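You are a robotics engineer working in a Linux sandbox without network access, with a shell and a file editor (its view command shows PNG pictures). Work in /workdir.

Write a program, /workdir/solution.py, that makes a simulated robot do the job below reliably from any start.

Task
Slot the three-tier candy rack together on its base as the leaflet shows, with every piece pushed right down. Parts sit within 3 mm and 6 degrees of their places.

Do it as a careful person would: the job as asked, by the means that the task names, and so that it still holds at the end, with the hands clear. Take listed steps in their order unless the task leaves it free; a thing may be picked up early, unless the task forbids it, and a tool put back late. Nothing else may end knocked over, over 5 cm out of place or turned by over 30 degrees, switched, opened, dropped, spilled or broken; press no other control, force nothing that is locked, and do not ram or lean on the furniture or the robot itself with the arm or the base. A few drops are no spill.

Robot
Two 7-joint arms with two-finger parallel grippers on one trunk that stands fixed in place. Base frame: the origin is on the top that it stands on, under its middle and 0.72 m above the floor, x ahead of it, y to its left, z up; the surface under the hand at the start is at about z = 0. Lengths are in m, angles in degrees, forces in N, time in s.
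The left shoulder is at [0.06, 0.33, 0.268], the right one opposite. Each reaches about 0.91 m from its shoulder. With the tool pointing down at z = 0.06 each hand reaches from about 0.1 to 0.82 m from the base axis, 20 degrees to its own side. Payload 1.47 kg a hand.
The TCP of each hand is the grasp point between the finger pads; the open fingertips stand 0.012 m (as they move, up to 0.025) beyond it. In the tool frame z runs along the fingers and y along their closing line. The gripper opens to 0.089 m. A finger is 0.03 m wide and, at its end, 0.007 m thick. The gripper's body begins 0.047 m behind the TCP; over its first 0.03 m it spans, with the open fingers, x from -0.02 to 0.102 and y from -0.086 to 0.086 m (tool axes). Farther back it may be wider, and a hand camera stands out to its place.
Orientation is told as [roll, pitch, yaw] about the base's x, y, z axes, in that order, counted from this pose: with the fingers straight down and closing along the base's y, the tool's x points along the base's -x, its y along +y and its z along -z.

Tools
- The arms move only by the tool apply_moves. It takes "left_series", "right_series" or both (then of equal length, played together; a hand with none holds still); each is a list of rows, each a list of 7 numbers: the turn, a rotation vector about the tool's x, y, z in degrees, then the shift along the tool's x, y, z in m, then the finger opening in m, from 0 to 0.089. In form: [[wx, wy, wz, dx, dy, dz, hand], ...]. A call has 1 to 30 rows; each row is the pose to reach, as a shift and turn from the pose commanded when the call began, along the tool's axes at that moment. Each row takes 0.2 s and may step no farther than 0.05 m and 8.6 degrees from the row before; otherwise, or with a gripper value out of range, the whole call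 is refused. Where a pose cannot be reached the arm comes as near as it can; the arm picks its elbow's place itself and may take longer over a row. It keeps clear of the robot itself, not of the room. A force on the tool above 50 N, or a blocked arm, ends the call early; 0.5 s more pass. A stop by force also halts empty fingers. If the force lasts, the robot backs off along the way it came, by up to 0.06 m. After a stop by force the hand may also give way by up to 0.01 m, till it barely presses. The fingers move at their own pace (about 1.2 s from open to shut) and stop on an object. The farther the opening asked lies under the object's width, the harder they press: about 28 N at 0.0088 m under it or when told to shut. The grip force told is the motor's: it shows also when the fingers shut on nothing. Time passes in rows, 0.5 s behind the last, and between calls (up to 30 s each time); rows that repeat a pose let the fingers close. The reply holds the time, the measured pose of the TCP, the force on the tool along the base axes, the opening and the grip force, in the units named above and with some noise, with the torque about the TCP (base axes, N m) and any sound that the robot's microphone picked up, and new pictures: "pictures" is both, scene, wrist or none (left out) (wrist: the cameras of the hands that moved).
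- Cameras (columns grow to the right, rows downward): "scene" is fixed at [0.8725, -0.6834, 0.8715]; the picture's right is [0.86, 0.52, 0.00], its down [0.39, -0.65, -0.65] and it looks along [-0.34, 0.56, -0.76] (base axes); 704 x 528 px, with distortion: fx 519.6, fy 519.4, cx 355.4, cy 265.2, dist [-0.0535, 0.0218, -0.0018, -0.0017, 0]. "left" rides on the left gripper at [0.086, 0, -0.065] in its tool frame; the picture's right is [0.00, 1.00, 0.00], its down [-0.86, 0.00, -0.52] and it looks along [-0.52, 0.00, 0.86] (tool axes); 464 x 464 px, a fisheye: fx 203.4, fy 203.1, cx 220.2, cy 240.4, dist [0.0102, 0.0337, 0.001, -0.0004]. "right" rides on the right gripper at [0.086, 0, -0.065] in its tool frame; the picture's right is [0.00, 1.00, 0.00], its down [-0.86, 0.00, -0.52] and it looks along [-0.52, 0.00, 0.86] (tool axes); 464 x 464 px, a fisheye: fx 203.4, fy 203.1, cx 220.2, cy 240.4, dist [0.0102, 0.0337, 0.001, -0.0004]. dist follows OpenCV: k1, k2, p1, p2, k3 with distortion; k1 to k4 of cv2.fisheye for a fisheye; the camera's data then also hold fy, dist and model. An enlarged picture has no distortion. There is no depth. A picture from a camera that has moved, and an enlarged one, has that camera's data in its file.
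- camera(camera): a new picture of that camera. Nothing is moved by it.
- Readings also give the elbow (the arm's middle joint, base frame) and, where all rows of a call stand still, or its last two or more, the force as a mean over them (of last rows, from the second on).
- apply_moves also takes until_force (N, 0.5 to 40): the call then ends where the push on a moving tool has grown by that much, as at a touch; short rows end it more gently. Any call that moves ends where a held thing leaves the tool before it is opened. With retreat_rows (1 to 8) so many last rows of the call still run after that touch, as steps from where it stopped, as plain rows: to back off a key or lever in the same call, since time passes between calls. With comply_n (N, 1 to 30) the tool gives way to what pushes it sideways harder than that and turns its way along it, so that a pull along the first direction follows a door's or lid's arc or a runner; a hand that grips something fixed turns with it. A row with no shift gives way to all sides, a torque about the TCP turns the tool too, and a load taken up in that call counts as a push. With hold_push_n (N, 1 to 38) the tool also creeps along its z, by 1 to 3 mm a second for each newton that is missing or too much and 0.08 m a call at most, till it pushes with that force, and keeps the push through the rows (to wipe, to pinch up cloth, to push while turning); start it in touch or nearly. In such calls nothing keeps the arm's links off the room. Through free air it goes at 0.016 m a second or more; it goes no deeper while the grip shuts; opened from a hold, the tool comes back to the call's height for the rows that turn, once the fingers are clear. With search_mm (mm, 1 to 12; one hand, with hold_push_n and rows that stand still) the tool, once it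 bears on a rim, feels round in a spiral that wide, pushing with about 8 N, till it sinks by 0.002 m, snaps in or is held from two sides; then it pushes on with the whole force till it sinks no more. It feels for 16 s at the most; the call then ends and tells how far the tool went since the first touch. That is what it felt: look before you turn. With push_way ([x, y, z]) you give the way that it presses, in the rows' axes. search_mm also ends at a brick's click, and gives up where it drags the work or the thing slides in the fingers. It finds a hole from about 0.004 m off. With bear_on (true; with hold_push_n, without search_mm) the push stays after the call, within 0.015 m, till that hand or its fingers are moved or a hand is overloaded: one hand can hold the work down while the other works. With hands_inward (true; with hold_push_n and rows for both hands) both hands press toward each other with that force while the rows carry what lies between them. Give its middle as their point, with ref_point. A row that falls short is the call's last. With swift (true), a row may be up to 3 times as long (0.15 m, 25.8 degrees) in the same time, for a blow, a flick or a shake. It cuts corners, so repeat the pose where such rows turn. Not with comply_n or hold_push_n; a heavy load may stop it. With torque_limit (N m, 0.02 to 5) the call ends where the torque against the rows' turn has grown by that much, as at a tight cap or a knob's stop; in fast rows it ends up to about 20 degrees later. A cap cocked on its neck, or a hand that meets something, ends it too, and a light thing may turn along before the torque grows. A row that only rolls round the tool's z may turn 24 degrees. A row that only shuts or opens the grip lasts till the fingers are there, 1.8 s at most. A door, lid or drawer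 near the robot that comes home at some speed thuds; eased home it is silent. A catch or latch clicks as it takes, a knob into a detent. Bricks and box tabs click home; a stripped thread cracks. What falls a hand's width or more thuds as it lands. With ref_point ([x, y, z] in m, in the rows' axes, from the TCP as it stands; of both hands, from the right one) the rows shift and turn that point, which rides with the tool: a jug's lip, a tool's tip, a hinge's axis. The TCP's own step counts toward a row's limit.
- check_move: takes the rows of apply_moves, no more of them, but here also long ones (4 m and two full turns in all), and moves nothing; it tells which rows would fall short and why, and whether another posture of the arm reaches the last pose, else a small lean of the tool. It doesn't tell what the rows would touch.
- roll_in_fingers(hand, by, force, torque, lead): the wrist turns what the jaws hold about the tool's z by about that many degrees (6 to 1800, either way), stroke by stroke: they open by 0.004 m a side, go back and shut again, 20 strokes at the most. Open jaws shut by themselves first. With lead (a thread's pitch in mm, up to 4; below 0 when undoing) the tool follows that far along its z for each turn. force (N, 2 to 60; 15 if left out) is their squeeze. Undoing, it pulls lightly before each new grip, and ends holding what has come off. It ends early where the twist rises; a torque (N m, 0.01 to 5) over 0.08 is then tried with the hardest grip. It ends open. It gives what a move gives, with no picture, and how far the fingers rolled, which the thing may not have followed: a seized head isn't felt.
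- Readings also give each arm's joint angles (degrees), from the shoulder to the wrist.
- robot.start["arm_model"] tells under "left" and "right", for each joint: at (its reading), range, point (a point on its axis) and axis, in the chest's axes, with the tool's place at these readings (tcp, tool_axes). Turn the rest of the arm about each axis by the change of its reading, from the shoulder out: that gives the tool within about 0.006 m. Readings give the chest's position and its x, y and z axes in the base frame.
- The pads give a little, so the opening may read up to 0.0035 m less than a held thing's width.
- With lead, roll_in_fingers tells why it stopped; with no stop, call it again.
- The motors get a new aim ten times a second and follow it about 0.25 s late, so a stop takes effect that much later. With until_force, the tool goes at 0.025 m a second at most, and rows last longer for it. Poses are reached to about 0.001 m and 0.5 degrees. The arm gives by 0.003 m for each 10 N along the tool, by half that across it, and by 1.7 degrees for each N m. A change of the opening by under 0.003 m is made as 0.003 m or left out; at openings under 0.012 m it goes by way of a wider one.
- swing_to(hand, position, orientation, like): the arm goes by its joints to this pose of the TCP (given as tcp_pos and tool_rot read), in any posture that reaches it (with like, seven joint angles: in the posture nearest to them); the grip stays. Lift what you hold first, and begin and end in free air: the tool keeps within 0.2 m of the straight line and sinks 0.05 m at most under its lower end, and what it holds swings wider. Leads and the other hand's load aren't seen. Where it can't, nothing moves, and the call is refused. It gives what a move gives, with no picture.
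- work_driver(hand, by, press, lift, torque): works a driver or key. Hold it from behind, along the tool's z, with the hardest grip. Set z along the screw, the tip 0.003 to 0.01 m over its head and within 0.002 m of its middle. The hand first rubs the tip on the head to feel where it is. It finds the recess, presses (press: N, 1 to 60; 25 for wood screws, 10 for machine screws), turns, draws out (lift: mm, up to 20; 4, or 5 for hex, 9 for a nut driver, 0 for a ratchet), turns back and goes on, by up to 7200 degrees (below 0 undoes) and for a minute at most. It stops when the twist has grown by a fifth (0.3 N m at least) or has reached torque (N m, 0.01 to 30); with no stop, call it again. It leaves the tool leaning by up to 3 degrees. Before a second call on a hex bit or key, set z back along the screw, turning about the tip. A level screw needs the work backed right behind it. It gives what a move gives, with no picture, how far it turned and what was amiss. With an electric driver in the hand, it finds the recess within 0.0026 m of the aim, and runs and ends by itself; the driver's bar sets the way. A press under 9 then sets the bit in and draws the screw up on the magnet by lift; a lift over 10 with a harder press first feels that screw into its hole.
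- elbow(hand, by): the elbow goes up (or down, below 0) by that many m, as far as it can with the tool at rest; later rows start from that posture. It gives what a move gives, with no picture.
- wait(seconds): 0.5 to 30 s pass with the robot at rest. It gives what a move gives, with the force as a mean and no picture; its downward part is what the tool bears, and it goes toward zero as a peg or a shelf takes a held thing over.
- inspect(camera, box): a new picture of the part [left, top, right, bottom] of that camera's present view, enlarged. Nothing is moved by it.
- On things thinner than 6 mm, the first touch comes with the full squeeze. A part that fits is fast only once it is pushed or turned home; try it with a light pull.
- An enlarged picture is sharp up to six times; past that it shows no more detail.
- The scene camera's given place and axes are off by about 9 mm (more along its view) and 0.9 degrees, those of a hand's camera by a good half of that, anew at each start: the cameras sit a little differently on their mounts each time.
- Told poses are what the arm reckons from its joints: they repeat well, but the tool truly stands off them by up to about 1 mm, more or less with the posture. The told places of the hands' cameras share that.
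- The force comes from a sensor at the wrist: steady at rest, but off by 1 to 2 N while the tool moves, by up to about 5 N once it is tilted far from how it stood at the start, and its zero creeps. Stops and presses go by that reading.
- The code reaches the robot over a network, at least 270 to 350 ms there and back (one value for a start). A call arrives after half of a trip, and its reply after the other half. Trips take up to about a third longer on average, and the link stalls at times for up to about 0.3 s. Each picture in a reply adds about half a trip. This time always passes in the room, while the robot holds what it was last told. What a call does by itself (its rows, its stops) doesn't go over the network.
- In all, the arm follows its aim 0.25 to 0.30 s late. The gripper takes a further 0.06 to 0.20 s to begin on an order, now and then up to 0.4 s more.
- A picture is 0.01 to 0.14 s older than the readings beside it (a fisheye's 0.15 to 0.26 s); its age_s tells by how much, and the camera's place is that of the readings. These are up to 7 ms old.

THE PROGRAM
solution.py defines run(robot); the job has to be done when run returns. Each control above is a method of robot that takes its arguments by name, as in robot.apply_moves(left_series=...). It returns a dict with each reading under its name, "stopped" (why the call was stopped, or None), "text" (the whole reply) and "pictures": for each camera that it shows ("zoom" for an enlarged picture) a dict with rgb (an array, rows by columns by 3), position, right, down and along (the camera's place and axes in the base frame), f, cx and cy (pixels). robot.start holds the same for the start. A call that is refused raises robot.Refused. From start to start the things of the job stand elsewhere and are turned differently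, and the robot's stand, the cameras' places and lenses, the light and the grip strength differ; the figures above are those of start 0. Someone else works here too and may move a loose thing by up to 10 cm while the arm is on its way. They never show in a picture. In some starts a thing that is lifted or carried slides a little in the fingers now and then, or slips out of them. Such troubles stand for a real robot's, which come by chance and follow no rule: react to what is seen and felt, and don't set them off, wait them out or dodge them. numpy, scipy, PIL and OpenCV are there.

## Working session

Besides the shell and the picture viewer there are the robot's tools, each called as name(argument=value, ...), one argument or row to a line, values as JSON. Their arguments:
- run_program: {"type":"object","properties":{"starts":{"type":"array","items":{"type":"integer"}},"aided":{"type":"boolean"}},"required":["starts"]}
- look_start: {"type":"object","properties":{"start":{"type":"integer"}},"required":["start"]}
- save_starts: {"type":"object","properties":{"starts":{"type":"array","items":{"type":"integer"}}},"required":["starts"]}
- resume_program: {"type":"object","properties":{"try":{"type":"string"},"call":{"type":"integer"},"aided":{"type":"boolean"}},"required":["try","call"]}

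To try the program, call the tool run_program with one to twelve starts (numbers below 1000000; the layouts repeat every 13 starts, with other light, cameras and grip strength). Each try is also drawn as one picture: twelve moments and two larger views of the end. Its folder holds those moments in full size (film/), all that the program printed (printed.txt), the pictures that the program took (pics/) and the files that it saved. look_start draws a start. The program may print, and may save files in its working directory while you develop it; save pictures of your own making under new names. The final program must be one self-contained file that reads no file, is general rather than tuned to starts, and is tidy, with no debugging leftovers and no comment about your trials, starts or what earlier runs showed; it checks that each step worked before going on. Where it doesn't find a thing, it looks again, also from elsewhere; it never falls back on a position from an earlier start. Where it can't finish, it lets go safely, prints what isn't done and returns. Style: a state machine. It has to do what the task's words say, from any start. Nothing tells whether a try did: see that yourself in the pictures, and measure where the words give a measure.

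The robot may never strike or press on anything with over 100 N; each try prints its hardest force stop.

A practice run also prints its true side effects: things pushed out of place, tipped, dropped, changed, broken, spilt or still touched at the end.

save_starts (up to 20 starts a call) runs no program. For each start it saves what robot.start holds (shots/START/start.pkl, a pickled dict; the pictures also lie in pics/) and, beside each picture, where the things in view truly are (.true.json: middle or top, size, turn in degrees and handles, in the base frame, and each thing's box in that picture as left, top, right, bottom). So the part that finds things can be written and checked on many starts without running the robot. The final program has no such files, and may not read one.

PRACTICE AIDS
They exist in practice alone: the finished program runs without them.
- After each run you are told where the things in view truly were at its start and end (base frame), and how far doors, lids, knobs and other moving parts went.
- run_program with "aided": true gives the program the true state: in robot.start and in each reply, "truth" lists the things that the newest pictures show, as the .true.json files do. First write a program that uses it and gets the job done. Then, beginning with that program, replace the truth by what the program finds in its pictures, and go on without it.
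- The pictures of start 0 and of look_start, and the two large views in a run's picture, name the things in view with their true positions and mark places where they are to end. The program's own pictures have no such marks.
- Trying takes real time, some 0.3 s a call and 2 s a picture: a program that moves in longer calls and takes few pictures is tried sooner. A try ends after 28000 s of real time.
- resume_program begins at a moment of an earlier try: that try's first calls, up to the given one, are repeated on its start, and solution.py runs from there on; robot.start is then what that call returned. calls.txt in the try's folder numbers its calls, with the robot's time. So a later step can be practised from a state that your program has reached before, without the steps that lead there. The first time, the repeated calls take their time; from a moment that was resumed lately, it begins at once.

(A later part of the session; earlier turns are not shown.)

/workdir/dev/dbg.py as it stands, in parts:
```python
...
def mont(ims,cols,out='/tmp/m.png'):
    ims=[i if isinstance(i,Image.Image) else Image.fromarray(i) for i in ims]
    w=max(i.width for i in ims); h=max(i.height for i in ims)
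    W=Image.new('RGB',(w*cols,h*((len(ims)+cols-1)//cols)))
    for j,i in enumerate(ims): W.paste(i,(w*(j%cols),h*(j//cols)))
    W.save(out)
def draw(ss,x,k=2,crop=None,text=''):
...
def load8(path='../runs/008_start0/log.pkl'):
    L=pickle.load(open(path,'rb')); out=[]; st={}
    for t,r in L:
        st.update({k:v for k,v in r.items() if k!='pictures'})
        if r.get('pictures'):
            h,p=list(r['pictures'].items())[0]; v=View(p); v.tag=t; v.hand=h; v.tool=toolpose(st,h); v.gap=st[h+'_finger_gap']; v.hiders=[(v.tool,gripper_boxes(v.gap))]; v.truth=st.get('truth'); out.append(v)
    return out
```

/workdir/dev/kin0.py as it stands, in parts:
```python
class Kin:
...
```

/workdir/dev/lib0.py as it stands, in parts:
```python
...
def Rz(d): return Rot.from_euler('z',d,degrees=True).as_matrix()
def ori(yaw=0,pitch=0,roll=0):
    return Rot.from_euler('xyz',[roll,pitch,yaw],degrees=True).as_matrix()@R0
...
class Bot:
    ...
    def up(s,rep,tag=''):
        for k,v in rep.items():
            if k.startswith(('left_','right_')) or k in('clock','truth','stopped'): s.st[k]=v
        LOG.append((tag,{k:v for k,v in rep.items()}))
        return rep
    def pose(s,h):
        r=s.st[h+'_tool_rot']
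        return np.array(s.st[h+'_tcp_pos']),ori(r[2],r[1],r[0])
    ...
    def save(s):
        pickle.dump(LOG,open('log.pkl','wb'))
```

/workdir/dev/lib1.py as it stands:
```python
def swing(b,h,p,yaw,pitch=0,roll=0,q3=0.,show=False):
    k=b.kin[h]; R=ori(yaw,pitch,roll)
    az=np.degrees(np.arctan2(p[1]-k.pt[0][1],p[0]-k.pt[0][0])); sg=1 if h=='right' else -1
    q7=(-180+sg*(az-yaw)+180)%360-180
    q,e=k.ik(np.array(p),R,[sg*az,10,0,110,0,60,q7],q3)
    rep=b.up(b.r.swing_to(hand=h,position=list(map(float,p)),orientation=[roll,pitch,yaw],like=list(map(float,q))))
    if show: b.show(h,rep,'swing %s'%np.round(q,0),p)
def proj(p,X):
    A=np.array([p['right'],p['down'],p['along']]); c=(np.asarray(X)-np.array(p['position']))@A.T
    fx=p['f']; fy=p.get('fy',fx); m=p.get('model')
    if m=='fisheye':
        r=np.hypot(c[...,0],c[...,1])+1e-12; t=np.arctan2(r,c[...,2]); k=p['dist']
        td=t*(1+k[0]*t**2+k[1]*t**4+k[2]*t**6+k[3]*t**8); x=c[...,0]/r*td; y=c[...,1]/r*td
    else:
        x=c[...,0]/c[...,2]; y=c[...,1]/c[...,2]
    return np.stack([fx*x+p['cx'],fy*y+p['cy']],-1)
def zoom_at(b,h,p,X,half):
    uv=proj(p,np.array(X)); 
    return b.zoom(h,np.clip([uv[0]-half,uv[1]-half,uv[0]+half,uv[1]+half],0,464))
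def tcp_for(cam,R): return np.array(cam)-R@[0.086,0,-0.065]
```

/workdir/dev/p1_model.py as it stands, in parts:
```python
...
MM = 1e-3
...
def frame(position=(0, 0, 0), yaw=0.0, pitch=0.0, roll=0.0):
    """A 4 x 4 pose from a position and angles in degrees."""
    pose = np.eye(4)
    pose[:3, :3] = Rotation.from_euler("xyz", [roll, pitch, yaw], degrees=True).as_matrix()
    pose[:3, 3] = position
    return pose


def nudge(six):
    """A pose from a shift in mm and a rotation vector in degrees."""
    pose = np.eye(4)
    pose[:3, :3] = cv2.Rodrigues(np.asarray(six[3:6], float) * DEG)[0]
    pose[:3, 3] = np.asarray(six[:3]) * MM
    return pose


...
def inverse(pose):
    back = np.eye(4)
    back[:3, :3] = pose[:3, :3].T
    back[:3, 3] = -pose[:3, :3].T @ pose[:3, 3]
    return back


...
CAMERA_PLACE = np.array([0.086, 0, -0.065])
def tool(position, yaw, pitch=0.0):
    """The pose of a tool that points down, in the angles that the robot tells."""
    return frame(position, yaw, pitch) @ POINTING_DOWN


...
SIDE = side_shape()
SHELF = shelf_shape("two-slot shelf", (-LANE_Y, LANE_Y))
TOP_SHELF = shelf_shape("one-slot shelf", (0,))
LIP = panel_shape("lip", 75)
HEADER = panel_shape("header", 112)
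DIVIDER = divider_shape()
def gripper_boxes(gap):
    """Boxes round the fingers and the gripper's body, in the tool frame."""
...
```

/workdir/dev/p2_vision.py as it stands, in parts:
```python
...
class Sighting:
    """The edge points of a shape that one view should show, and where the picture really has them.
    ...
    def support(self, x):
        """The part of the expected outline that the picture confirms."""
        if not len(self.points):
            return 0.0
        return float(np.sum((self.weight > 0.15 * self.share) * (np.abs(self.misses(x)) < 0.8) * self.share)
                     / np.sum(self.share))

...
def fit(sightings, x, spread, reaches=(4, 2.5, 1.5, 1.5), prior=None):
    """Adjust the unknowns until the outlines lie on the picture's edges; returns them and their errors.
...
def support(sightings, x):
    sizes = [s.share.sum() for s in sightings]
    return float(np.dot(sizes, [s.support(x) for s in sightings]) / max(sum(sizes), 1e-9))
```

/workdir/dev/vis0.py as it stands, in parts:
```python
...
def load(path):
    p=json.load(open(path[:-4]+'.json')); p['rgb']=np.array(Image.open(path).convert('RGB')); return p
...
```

```bash
cd /workdir/dev; cat >> dbg.py <<'E'
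MOUNT=np.eye(4); _a=np.radians(31.2)
MOUNT[:3,:3]=np.array([[0,1,0],[-np.cos(_a),0,-np.sin(_a)],[-np.sin(_a),0,np.cos(_a)]]).T; MOUNT[:3,3]=CAMERA_PLACE
def P(u,v,z,yaw): return frame((u*MM,v*MM,z*MM),yaw)
def load8c():
    V=load8(); cal=pickle.load(open('cal8.pkl','rb')); J0=frame((0.535,-0.055,0.029))
    for v in V:
        x,off=cal[v.hand]; v.told[:3,3]-=off; v.pose=v.told@nudge(x[:6]); v.J=J0@nudge(x[6:]); v.tool=v.told@inverse(MOUNT); v.hiders=[(v.tool,gripper_boxes(v.gap))]
    return V
E
cat > t7.py <<'E'
for f in ('p1_model.py','p2_vision.py','dbg.py'): exec(open(f).read())
V=load8c()
J0=frame((0.535,-0.055,0.029))
items=[(16,[17,18,19],SIDE,P(-130,-300,-1,-90)),(21,[22,23,24],SIDE,P(-78,-300,-1,-90)),
 (26,[27,28,29],SHELF,P(-49,300,4,90)),(31,[32,33,34],TOP_SHELF,P(36,300,4,90)),(36,[37,38,39],SHELF,P(121,300,4,90)),
 (41,[42,43,44,45],LIP,P(130,-300,-15,90)),(47,[48,49,50,51],LIP,P(78,-300,-15,90)),(53,[54,55,56,57],LIP,P(26,-300,-15,90)),(59,[60,61,62],HEADER,P(-26,-300,-15,90))]
items+=[(64+5*k,[65+5*k,66+5*k,67+5*k],DIVIDER,P(-130,208+46*k,-5,0)) for k in range(5)]
ims=[]
for look,held,sh,p in items:
    v=V[look]; s=Sighting(v,sh,lambda x: inverse(v.pose)@v.J@p@nudge(x))
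    x,e=fit([s],np.zeros(6),[3,3,1,.5,.5,1],(3,2,1.5,1.5))
    print(look,v.tag,x,'err',e,'n',len(s.points),'sup',round(support([s],x),2))
    if look in(16,41,59,64): ims.append(draw([s],x,k=3,crop=(120,0,330,464),text='%d %s'%(look,v.tag)))
    hold=inverse(V[held[0]].tool)@J0@p
    for i in held:
        v=V[i]; s=Sighting(v,sh,lambda x: inverse(v.pose)@v.tool@hold@nudge(x))
        x,e=fit([s],np.zeros(6),[3,1,3,.3,2,.3] if 'shelf' not in sh.name else [3,1,3,1,2,.5],(3,2,1.5,1.5))
        print('    ',i,v.tag[:7],x,'err',e,'n',len(s.points),'sup',round(support([s],x),2))
        if look in(16,41,59,64) and i==held[-1]: ims.append(draw([s],x,k=3,crop=(120,0,330,464),text='%d %s'%(i,v.tag)))
mont(ims[:4],4); mont(ims[4:],4,'/tmp/m2.png')
E
python t7.py
```

```text
16 look side [-0.32  0.29 -0.47  0.07  0.17 -0.11] err [0.28 0.36 0.3  0.22 0.2  0.12] n 396 sup 0.66
     17 gripped [ 0.21  0.09  0.94 -0.01  0.29  0.22] err [0.18 0.24 0.25 0.16 0.17 0.08] n 255 sup 0.66
     18 high si [0.06 0.12 0.55 0.09 0.36 0.24] err [0.21 0.22 0.23 0.14 0.2  0.08] n 260 sup 0.62
     19 hover s [0.28 0.15 0.39 0.15 0.18 0.14] err [0.18 0.23 0.23 0.15 0.18 0.09] n 267 sup 0.59
21 look side [-0.34  0.24 -0.43  0.14  0.38  0.03] err [0.25 0.38 0.26 0.24 0.21 0.13] n 404 sup 0.67
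     22 gripped [-0.53 -0.39  0.52 -0.17  0.46 -0.34] err [0.2  0.21 0.16 0.14 0.18 0.07] n 285 sup 0.62
     23 high si [-0.77 -0.45  0.41 -0.15  0.96 -0.33] err [0.2  0.21 0.18 0.14 0.16 0.08] n 268 sup 0.6
     24 hover s [ 0.64 -0.45  0.94 -0.15  0.11 -0.36] err [0.15 0.22 0.17 0.14 0.14 0.08] n 270 sup 0.61
26 !look shelf [-0.1  -0.01  0.14 -0.02 -0.04 -0.06] err [0.07 0.07 0.12 0.42 0.1  0.05] n 316 sup 0.95
     27 gripped [ 0.2   0.42  0.72 -0.12  0.02 -0.12] err [0.05 0.08 0.05 0.39 0.05 0.04] n 292 sup 0.87
     28 high sh [ 0.22  0.41  0.72  0.08  0.01 -0.09] err [0.05 0.08 0.06 0.36 0.04 0.04] n 292 sup 0.84
     29 hover s [ 0.22  0.38  0.67  0.07  0.02 -0.13] err [0.05 0.09 0.06 0.42 0.05 0.05] n 292 sup 0.77
31 !look shelf [ 0.31  0.5  -0.12 -0.04 -0.15 -0.06] err [0.08 0.07 0.12 0.41 0.09 0.05] n 280 sup 0.92
     32 gripped [ 0.06  0.81  0.87  0.08 -0.05 -0.13] err [0.05 0.09 0.05 0.4  0.05 0.04] n 257 sup 0.87
     33 high sh [ 0.13  0.77  0.84  0.01 -0.07 -0.13] err [0.06 0.09 0.06 0.37 0.05 0.04] n 259 sup 0.82
     34 hover s [ 0.08  0.74  0.88  0.01 -0.06 -0.15] err [0.05 0.09 0.06 0.37 0.05 0.04] n 257 sup 0.84
36 !look shelf [ 0.37  0.33  0.01 -0.03 -0.04 -0.04] err [0.07 0.07 0.12 0.41 0.09 0.05] n 316 sup 0.93
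     37 gripped [ 0.2   0.55  0.59 -0.08  0.05 -0.11] err [0.05 0.08 0.06 0.38 0.05 0.04] n 300 sup 0.87
     38 high sh [ 0.25  0.48  0.68  0.13  0.12 -0.15] err [0.05 0.08 0.06 0.35 0.04 0.05] n 299 sup 0.81
     39 hover s [ 0.23  0.44  0.69 -0.03  0.1  -0.02] err [0.04 0.08 0.06 0.33 0.05 0.05] n 299 sup 0.79
41 look lip [ 0.4  -0.08 -0.19  0.   -0.07  0.21] err [0.48 0.64 0.69 0.49 0.43 0.08] n 158 sup 0.75
     42 gripped [-0.7  -0.03 -4.95  0.04 -1.83 -0.19] err [0.91 0.35 1.29 0.27 1.14 0.05] n 150 sup 0.86
     43 high li [-0.66 -0.09 -2.71  0.06 -0.14 -0.11] err [0.9  0.35 1.27 0.26 0.95 0.06] n 149 sup 0.81
     44 hover0  [-0.58 -0.1  -0.26  0.02  0.83 -0.14] err [1.03 0.37 1.35 0.28 1.   0.05] n 147 sup 0.7
     45 hover l [-0.03 -0.08 -0.63  0.03  0.12 -0.21] err [1.   0.36 1.32 0.28 0.98 0.05] n 148 sup 0.78
47 look lip [ 0.34 -0.09  0.02 -0.09 -0.11 -0.16] err [0.46 0.53 0.78 0.41 0.45 0.07] n 161 sup 0.92
     48 gripped [-1.09  0.   -6.29 -0.   -1.57  0.21] err [0.8  0.37 1.08 0.28 0.84 0.04] n 144 sup 0.93
     49 high li [-0.98  0.23 -3.28 -0.03  0.51  0.03] err [0.92 0.37 1.2  0.28 0.94 0.05] n 141 sup 0.78
     50 hover0  [-0.35 -0.04 -5.86  0.   -2.2   0.23] err [0.49 0.37 0.72 0.28 0.51 0.05] n 147 sup 0.72
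     51 hover l [-0.46 -0.02 -6.21  0.   -2.47  0.24] err [0.31 0.37 0.66 0.28 0.47 0.05] n 147 sup 0.79
53 look lip [ 0.57  0.12  0.04 -0.   -0.08 -0.05] err [0.51 0.64 0.86 0.49 0.46 0.07] n 158 sup 0.72
     54 gripped [-1.22 -0.05 -5.87  0.06 -1.43  0.37] err [0.84 0.33 1.14 0.25 0.97 0.06] n 149 sup 0.92
     55 high li [-1.18  0.14 -3.37 -0.01  0.88  0.18] err [0.95 0.37 1.16 0.28 0.95 0.05] n 143 sup 0.86
     56 hover0  [-0.68  0.2  -1.45 -0.02  1.2   0.06] err [1.11 0.37 1.36 0.28 1.14 0.06] n 143 sup 0.6
     57 hover l [-0.55 -0.04 -5.69  0.03 -2.31  0.4 ] err [0.53 0.36 0.75 0.27 0.55 0.05] n 153 sup 0.75
59 look header [ 0.65  0.16 -0.13 -0.01  0.01 -0.09] err [0.76 0.93 0.95 0.48 0.48 0.07] n 158 sup 0.65
     60 gripped [-2.37 -0.44 -3.15  0.08  0.87 -0.07] err [1.16 0.51 1.06 0.26 0.76 0.05] n 144 sup 0.74
     61 high he [-1.9  -0.25 -1.84  0.04  0.93 -0.04] err [1.04 0.51 0.95 0.26 0.71 0.05] n 140 sup 0.81
     62 hover0  [-1.72 -0.23 -1.46  0.04  0.99 -0.04] err [1.09 0.51 1.   0.26 0.73 0.05] n 139 sup 0.77
64 look divider [ 0.99 -0.19  0.66 -0.02  0.09 -0.09] err [0.64 0.2  0.81 0.42 0.47 0.38] n 88 sup 0.87
     65 gripped [ 0.49 -0.38 -0.42  0.08  0.09  0.07] err [0.85 0.15 1.44 0.26 1.09 0.27] n 64 sup 0.64
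     66 high di [-2.02 -0.34 -1.97  0.05 -1.01  0.1 ] err [0.7  0.16 0.62 0.27 0.87 0.27] n 62 sup 0.61
     67 hover d [-0.09 -0.52 -0.36  0.08  0.03  0.16] err [1.01 0.14 1.85 0.27 1.14 0.23] n 63 sup 0.81
69 look divider [ 0.48 -0.04  0.42  0.12  0.07 -0.04] err [0.58 0.22 0.79 0.45 0.46 0.45] n 88 sup 0.75
     70 gripped [ 1.02 -0.32  0.69  0.03  0.34  0.02] err [1.02 0.14 1.51 0.25 1.46 0.26] n 64 sup 0.56
     71 high di [-0.44 -0.26  1.14  0.02  0.26  0.03] err [0.69 0.16 0.6  0.27 0.88 0.29] n 63 sup 0.41
     72 hover d [ 0.86 -0.25  0.39  0.06  0.14  0.06] err [0.89 0.15 1.67 0.26 1.18 0.27] n 64 sup 0.53
74 look divider [-0.36 -0.42  0.4  -0.04 -0.   -0.03] err [0.63 0.18 0.77 0.39 0.46 0.31] n 88 sup 0.88
     75 gripped [ 0.46 -0.2   1.87  0.04  0.96  0.04] err [0.98 0.15 0.78 0.26 0.89 0.28] n 64 sup 0.66
     76 high di [ 1.04 -0.18  0.65  0.05 -0.5   0.03] err [0.81 0.15 1.47 0.25 1.09 0.28] n 63 sup 0.57
     77 hover d [-0.28 -0.11 -0.52  0.07  0.22  0.05] err [1.46 0.15 1.13 0.26 0.99 0.28] n 63 sup 0.46
79 look divider [0.52 0.03 0.45 0.07 0.05 0.34] err [0.66 0.21 0.84 0.43 0.47 0.4 ] n 88 sup 0.76
     80 gripped [ 0.93 -0.1   1.81  0.03  0.3   0.03] err [1.21 0.15 0.84 0.26 0.84 0.27] n 64 sup 0.62
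     81 high di [ 1.67 -0.08  2.12  0.01  0.89  0.03] err [0.59 0.14 0.58 0.25 0.76 0.27] n 65 sup 0.62
     82 hover d [-0.85 -0.02 -0.23  0.06 -0.23  0.06] err [1.38 0.15 1.05 0.27 1.34 0.28] n 63 sup 0.37
84 look divider [ 0.41 -0.54  0.14  0.07 -0.01 -0.22] err [0.7  0.2  0.85 0.42 0.48 0.35] n 88 sup 0.86
     85 gripped [ 0.86 -0.52 -0.48  0.07 -1.35  0.04] err [1.09 0.15 0.88 0.26 0.88 0.27] n 63 sup 0.59
     86 high di [-1.29 -0.51 -0.63  0.06  0.09  0.05] err [0.84 0.15 0.7  0.27 0.93 0.27] n 62 sup 0.58
     87 hover d [-1.28 -0.46 -0.32  0.04  0.57  0.02] err [1.44 0.15 2.11 0.26 1.54 0.27] n 62 sup 0.4
```

View /tmp/m.png

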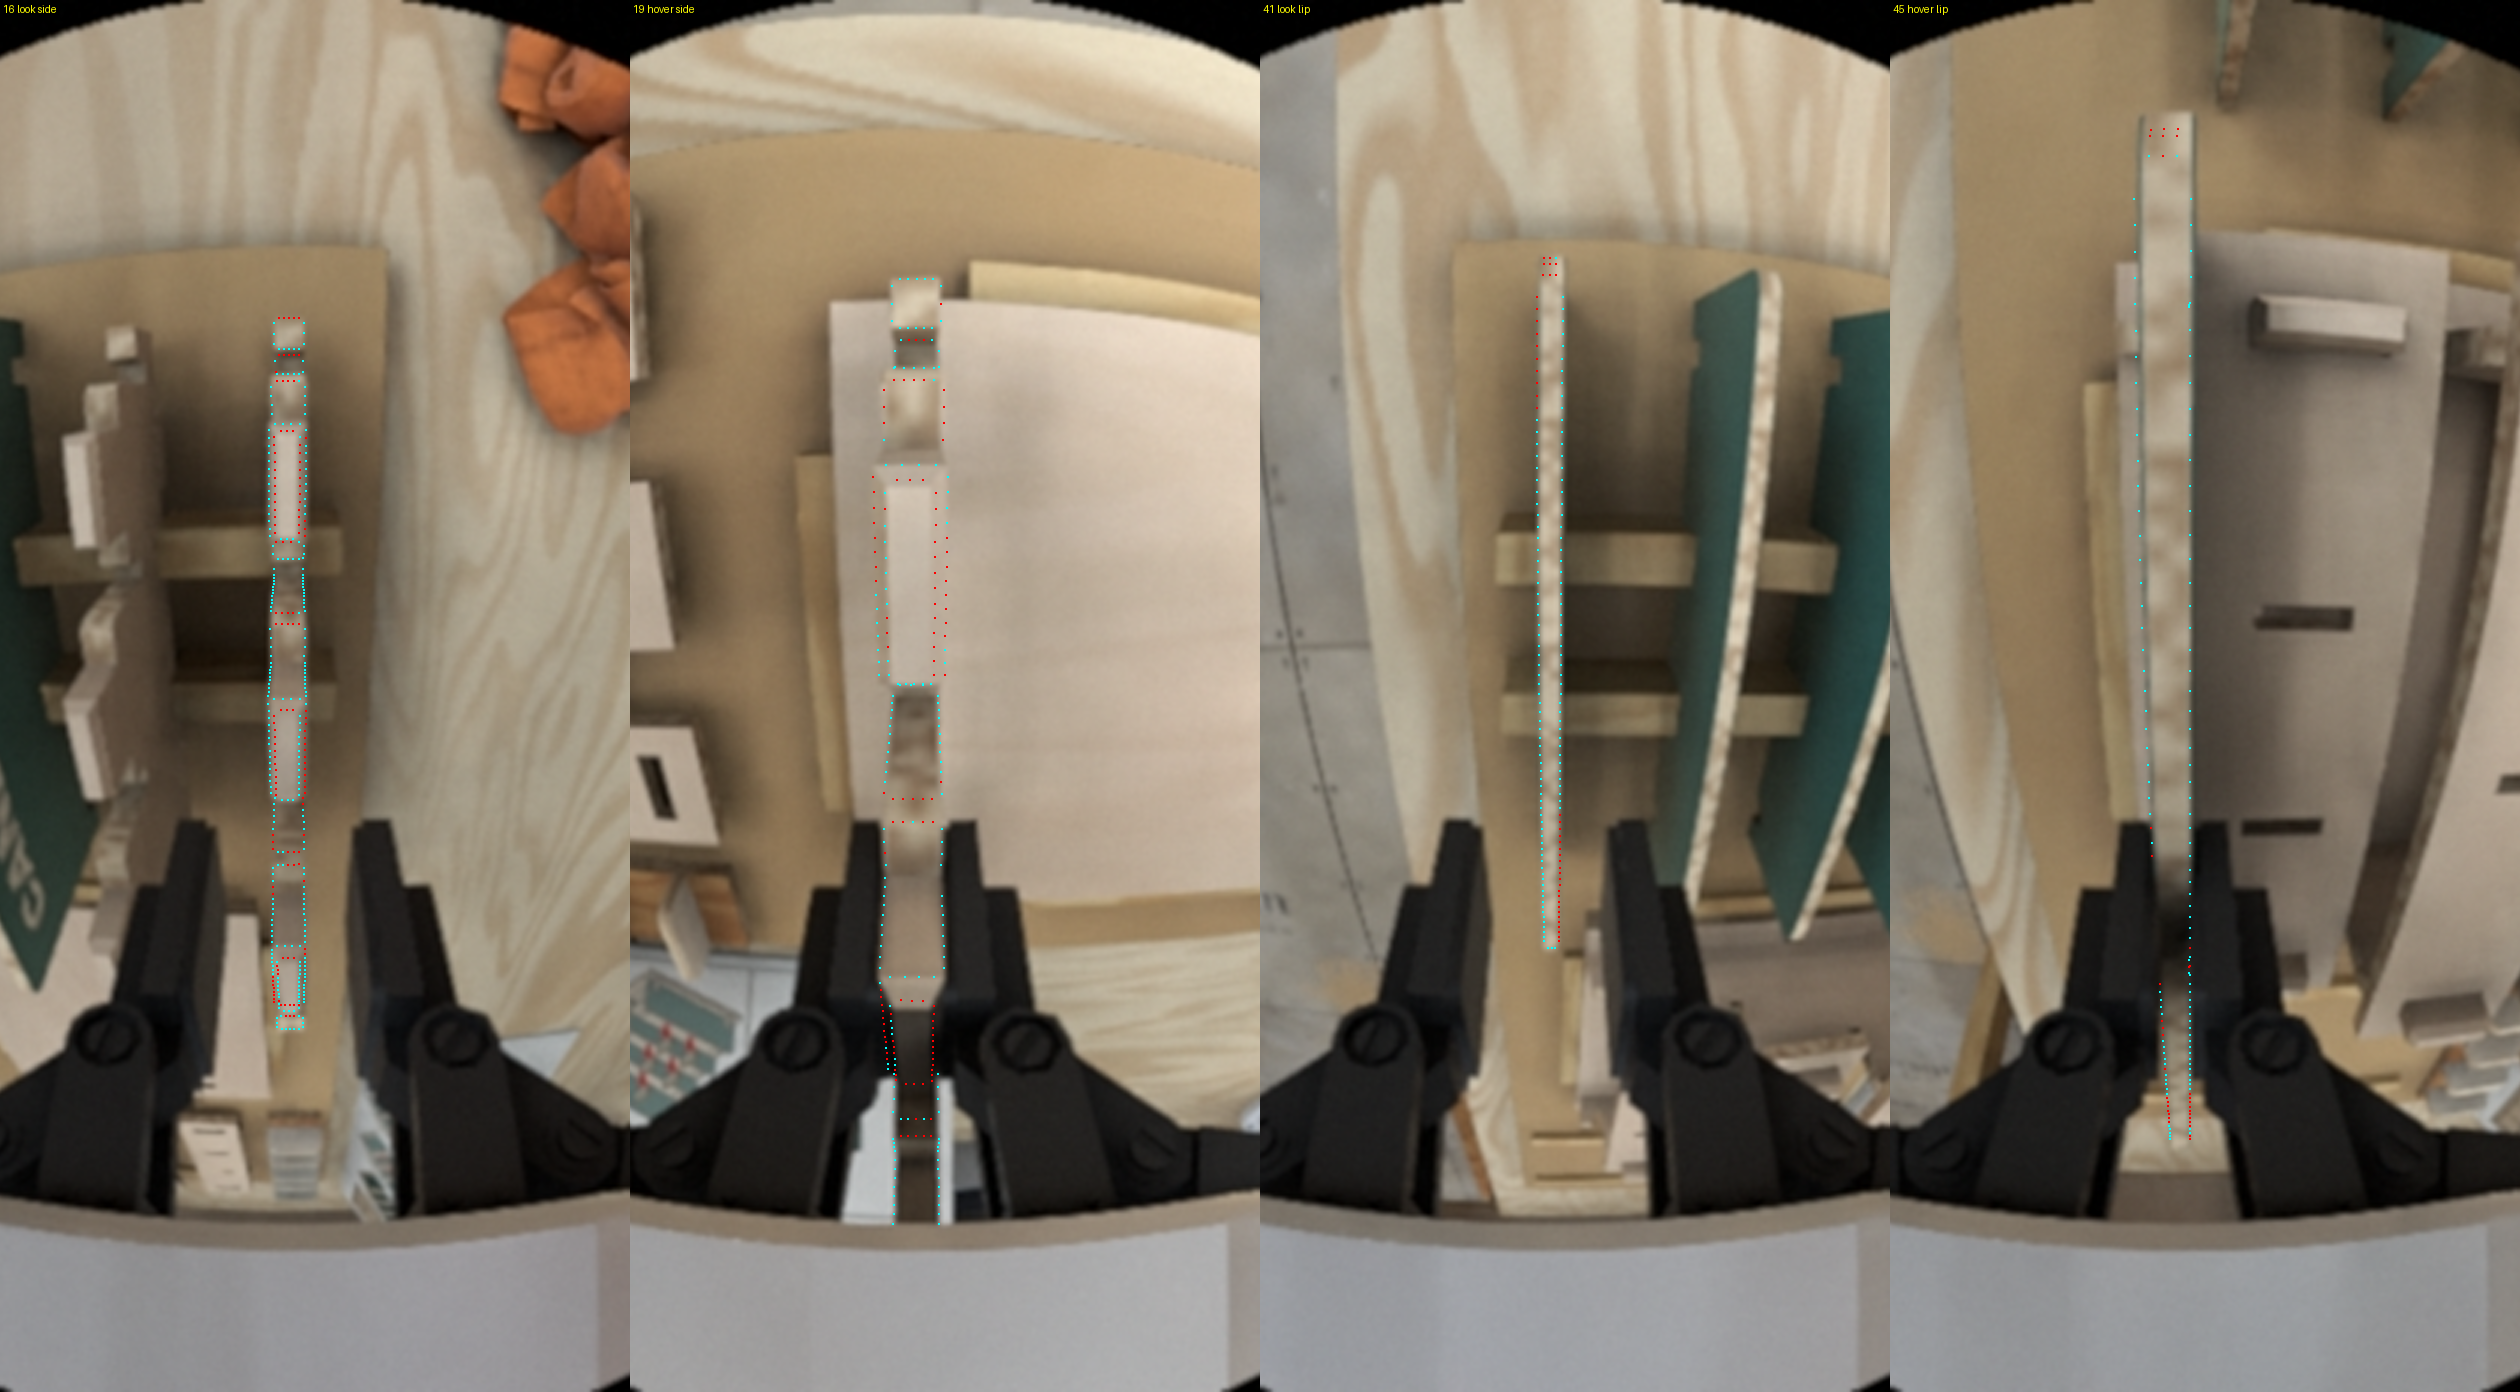

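```bash
cd /workdir/dev; cat > e6.py <<'E'
def run(robot):
    b=Bot(robot); b.kin={h:Kin(robot.start,h) for h in('left','right')}
    base=[t for t in robot.start['truth'] if t['name']=='candy rack base'][0]
    psi=round((base['yaw']-90)/45)*45
    c=np.array([0.535,-0.055,0]) if psi==0 else np.array([0.4812,0.0066,0])
    Rj=Rz(psi); J=lambda u,v,z: c+Rj@[u,v,z]; cmd={}; held={}; known=[dict(t) for t in robot.start['truth']]
    def watch(tag):
        now=b.st['truth']
        for h,(name,last) in list(held.items()):
            p,R=b.pose(h); ts=[t for t in now if name in t['name']]
            if not ts: continue
            t=min(ts,key=lambda t:np.linalg.norm(np.array(t['centre'])-(p+R@last[:3]/1000 if last is not None else p)))
            cur=np.r_[R.T@(np.array(t['centre'])-p)*1000,t['tilt'],(t['yaw']-b.st[h+'_tool_rot'][2]+90)%180-90]
            if last is None or np.abs(cur-last)[:3].max()>1.6 or abs(cur[3]-last[3])>0.9:
                if last is not None: print(' SLIP',tag,b.st['clock'],name,np.round(last,1),'->',np.round(cur,1),'gap',b.st[h+'_finger_gap'],b.st[h+'_gripper_force'])
                held[h]=(name,cur)
        for t in now:
            if any(n in t['name'] for n,_ in held.values()): continue
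            ks=[k for k in known if k['name']==t['name']]
            d=min([np.linalg.norm(np.array(k['centre'])-t['centre']) for k in ks] or [0])
            if d>0.003: print(' MOVED',tag,b.st['clock'],t['name'],'to jig',np.round(Rj.T@(np.array(t['centre'])-c)*1000),t['yaw']-psi,t['tilt'],'by',round(d*1000))
            if d>0.003 or not ks: known.append(dict(t))
    def sw(h,u,v,z,yaw):
        swing(b,h,J(u,v,z),psi+yaw); cmd[h]=(J(u,v,z),ori(psi+yaw)); watch('swing')
    def mv(h,u,v,z,yaw,tag='',step=0.03,hold=0,gap=None,tilt=0,**kw):
        p0,Rc=cmd[h]; p=J(u,v,z); R=ori(psi+yaw,tilt)
        if gap is not None: b.gap[h]=gap
        d=Rc.T@(p-p0); w=Rot.from_matrix(Rc.T@R).as_rotvec(degrees=True)
        n=max(1,int(np.ceil(max(np.linalg.norm(d)/step,np.linalg.norm(w)/8)-1e-6)))
        rows=[[*map(float,w*k/n),*map(float,d*k/n),b.gap[h]] for k in list(range(1,n+1))+[n]*hold]
        rep=b.up(robot.apply_moves(**{h+'_series':rows},**kw),tag); cmd[h]=(p,R)
        pm,Rm=b.pose(h)
        if rep['stopped'] or np.linalg.norm(pm-p)>0.003 and not kw.get('comply_n'): print(tag,rep['clock'],'err',np.round((pm-p)*1000,1),'F',rep[h+'_force'],(rep['stopped'] or '')[:70])
        if rep['stopped'] or kw.get('comply_n'): cmd[h]=(pm,R)
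        watch(tag); return rep
    try:
        sw('left',0.0,0.3,0.33,180); h='right'
        sw(h,-0.13,-0.3,0.26,90)
        mv(h,-0.13,-0.3,0.17,90,'over side',gap=0.025,pictures='wrist'); mv(h,-0.13,-0.3,0.112,90,'down',step=0.02,hold=1); mv(h,-0.13,-0.3,0.112,90,'grip',gap=0)
        held[h]=('side',None); watch('')
        mv(h,-0.13,-0.3,0.22,90,'lift side',step=0.02); mv(h,0,0.1,0.22,180,'carry side'); mv(h,0,0.1,0.13,180,'hover side',step=0.02,hold=2)
        mv(h,0,0.1,0.110,180,'insert side',step=0.002,comply_n=1.5,until_force=12); print(' side z',b.st[h+'_tcp_pos'][2],b.st[h+'_force'])
        p=Rj.T@(cmd[h][0]-c); mv(h,*p,180,'open',gap=0.025); known.extend(dict(t) for t in b.st['truth'] if 'side' in t['name']); del held[h]
        mv(h,0,0.1,0.25,180,'up'); sw(h,0.13,-0.3,0.26,90)
        mv(h,0.13,-0.3,0.15,90,'over lip',gap=0.022,pictures='wrist'); mv(h,0.13,-0.3,0.098,90,'down',step=0.02,hold=1); mv(h,0.13,-0.3,0.098,90,'grip',gap=0)
        held[h]=('lip',None); watch('')
        mv(h,0.13,-0.3,0.26,90,'lift lip',step=0.02); mv(h,0.093,0,0.26,90,'carry lip'); mv(h,0.13,-0.3,0.26,90,'carry lip back')
        h='left'; sw(h,-0.02,0.28,0.25,90)
        mv(h,-0.049,0.3,0.10,90,'over shelf',gap=0.075,pictures='wrist')
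        t=min([t for t in b.st['truth'] if 'shelf' in t['name']],key=lambda t:np.linalg.norm(np.array(t['centre'])-b.pose(h)[0]))
        if np.linalg.norm(np.array(t['centre'])-J(-0.049,0.3,0.029))<0.004:
            mv(h,-0.049,0.3,0.038,90,'down',step=0.02,hold=1); mv(h,-0.049,0.3,0.038,90,'grip',gap=0.04)
            held[h]=('shelf',None); watch('')
            mv(h,-0.049,0.3,0.2,90,'lift shelf',step=0.02); mv(h,0.062,0,0.2,90,'carry shelf'); mv(h,-0.049,0.3,0.2,90,'carry shelf back')
        print('end',b.st['clock'],{h:np.round(v[1],1).tolist() for h,v in held.items()})
    finally: b.save()
E
cat lib0.py kin0.py lib1.py e6.py > ../solution.py
```

```text
(no output)
```

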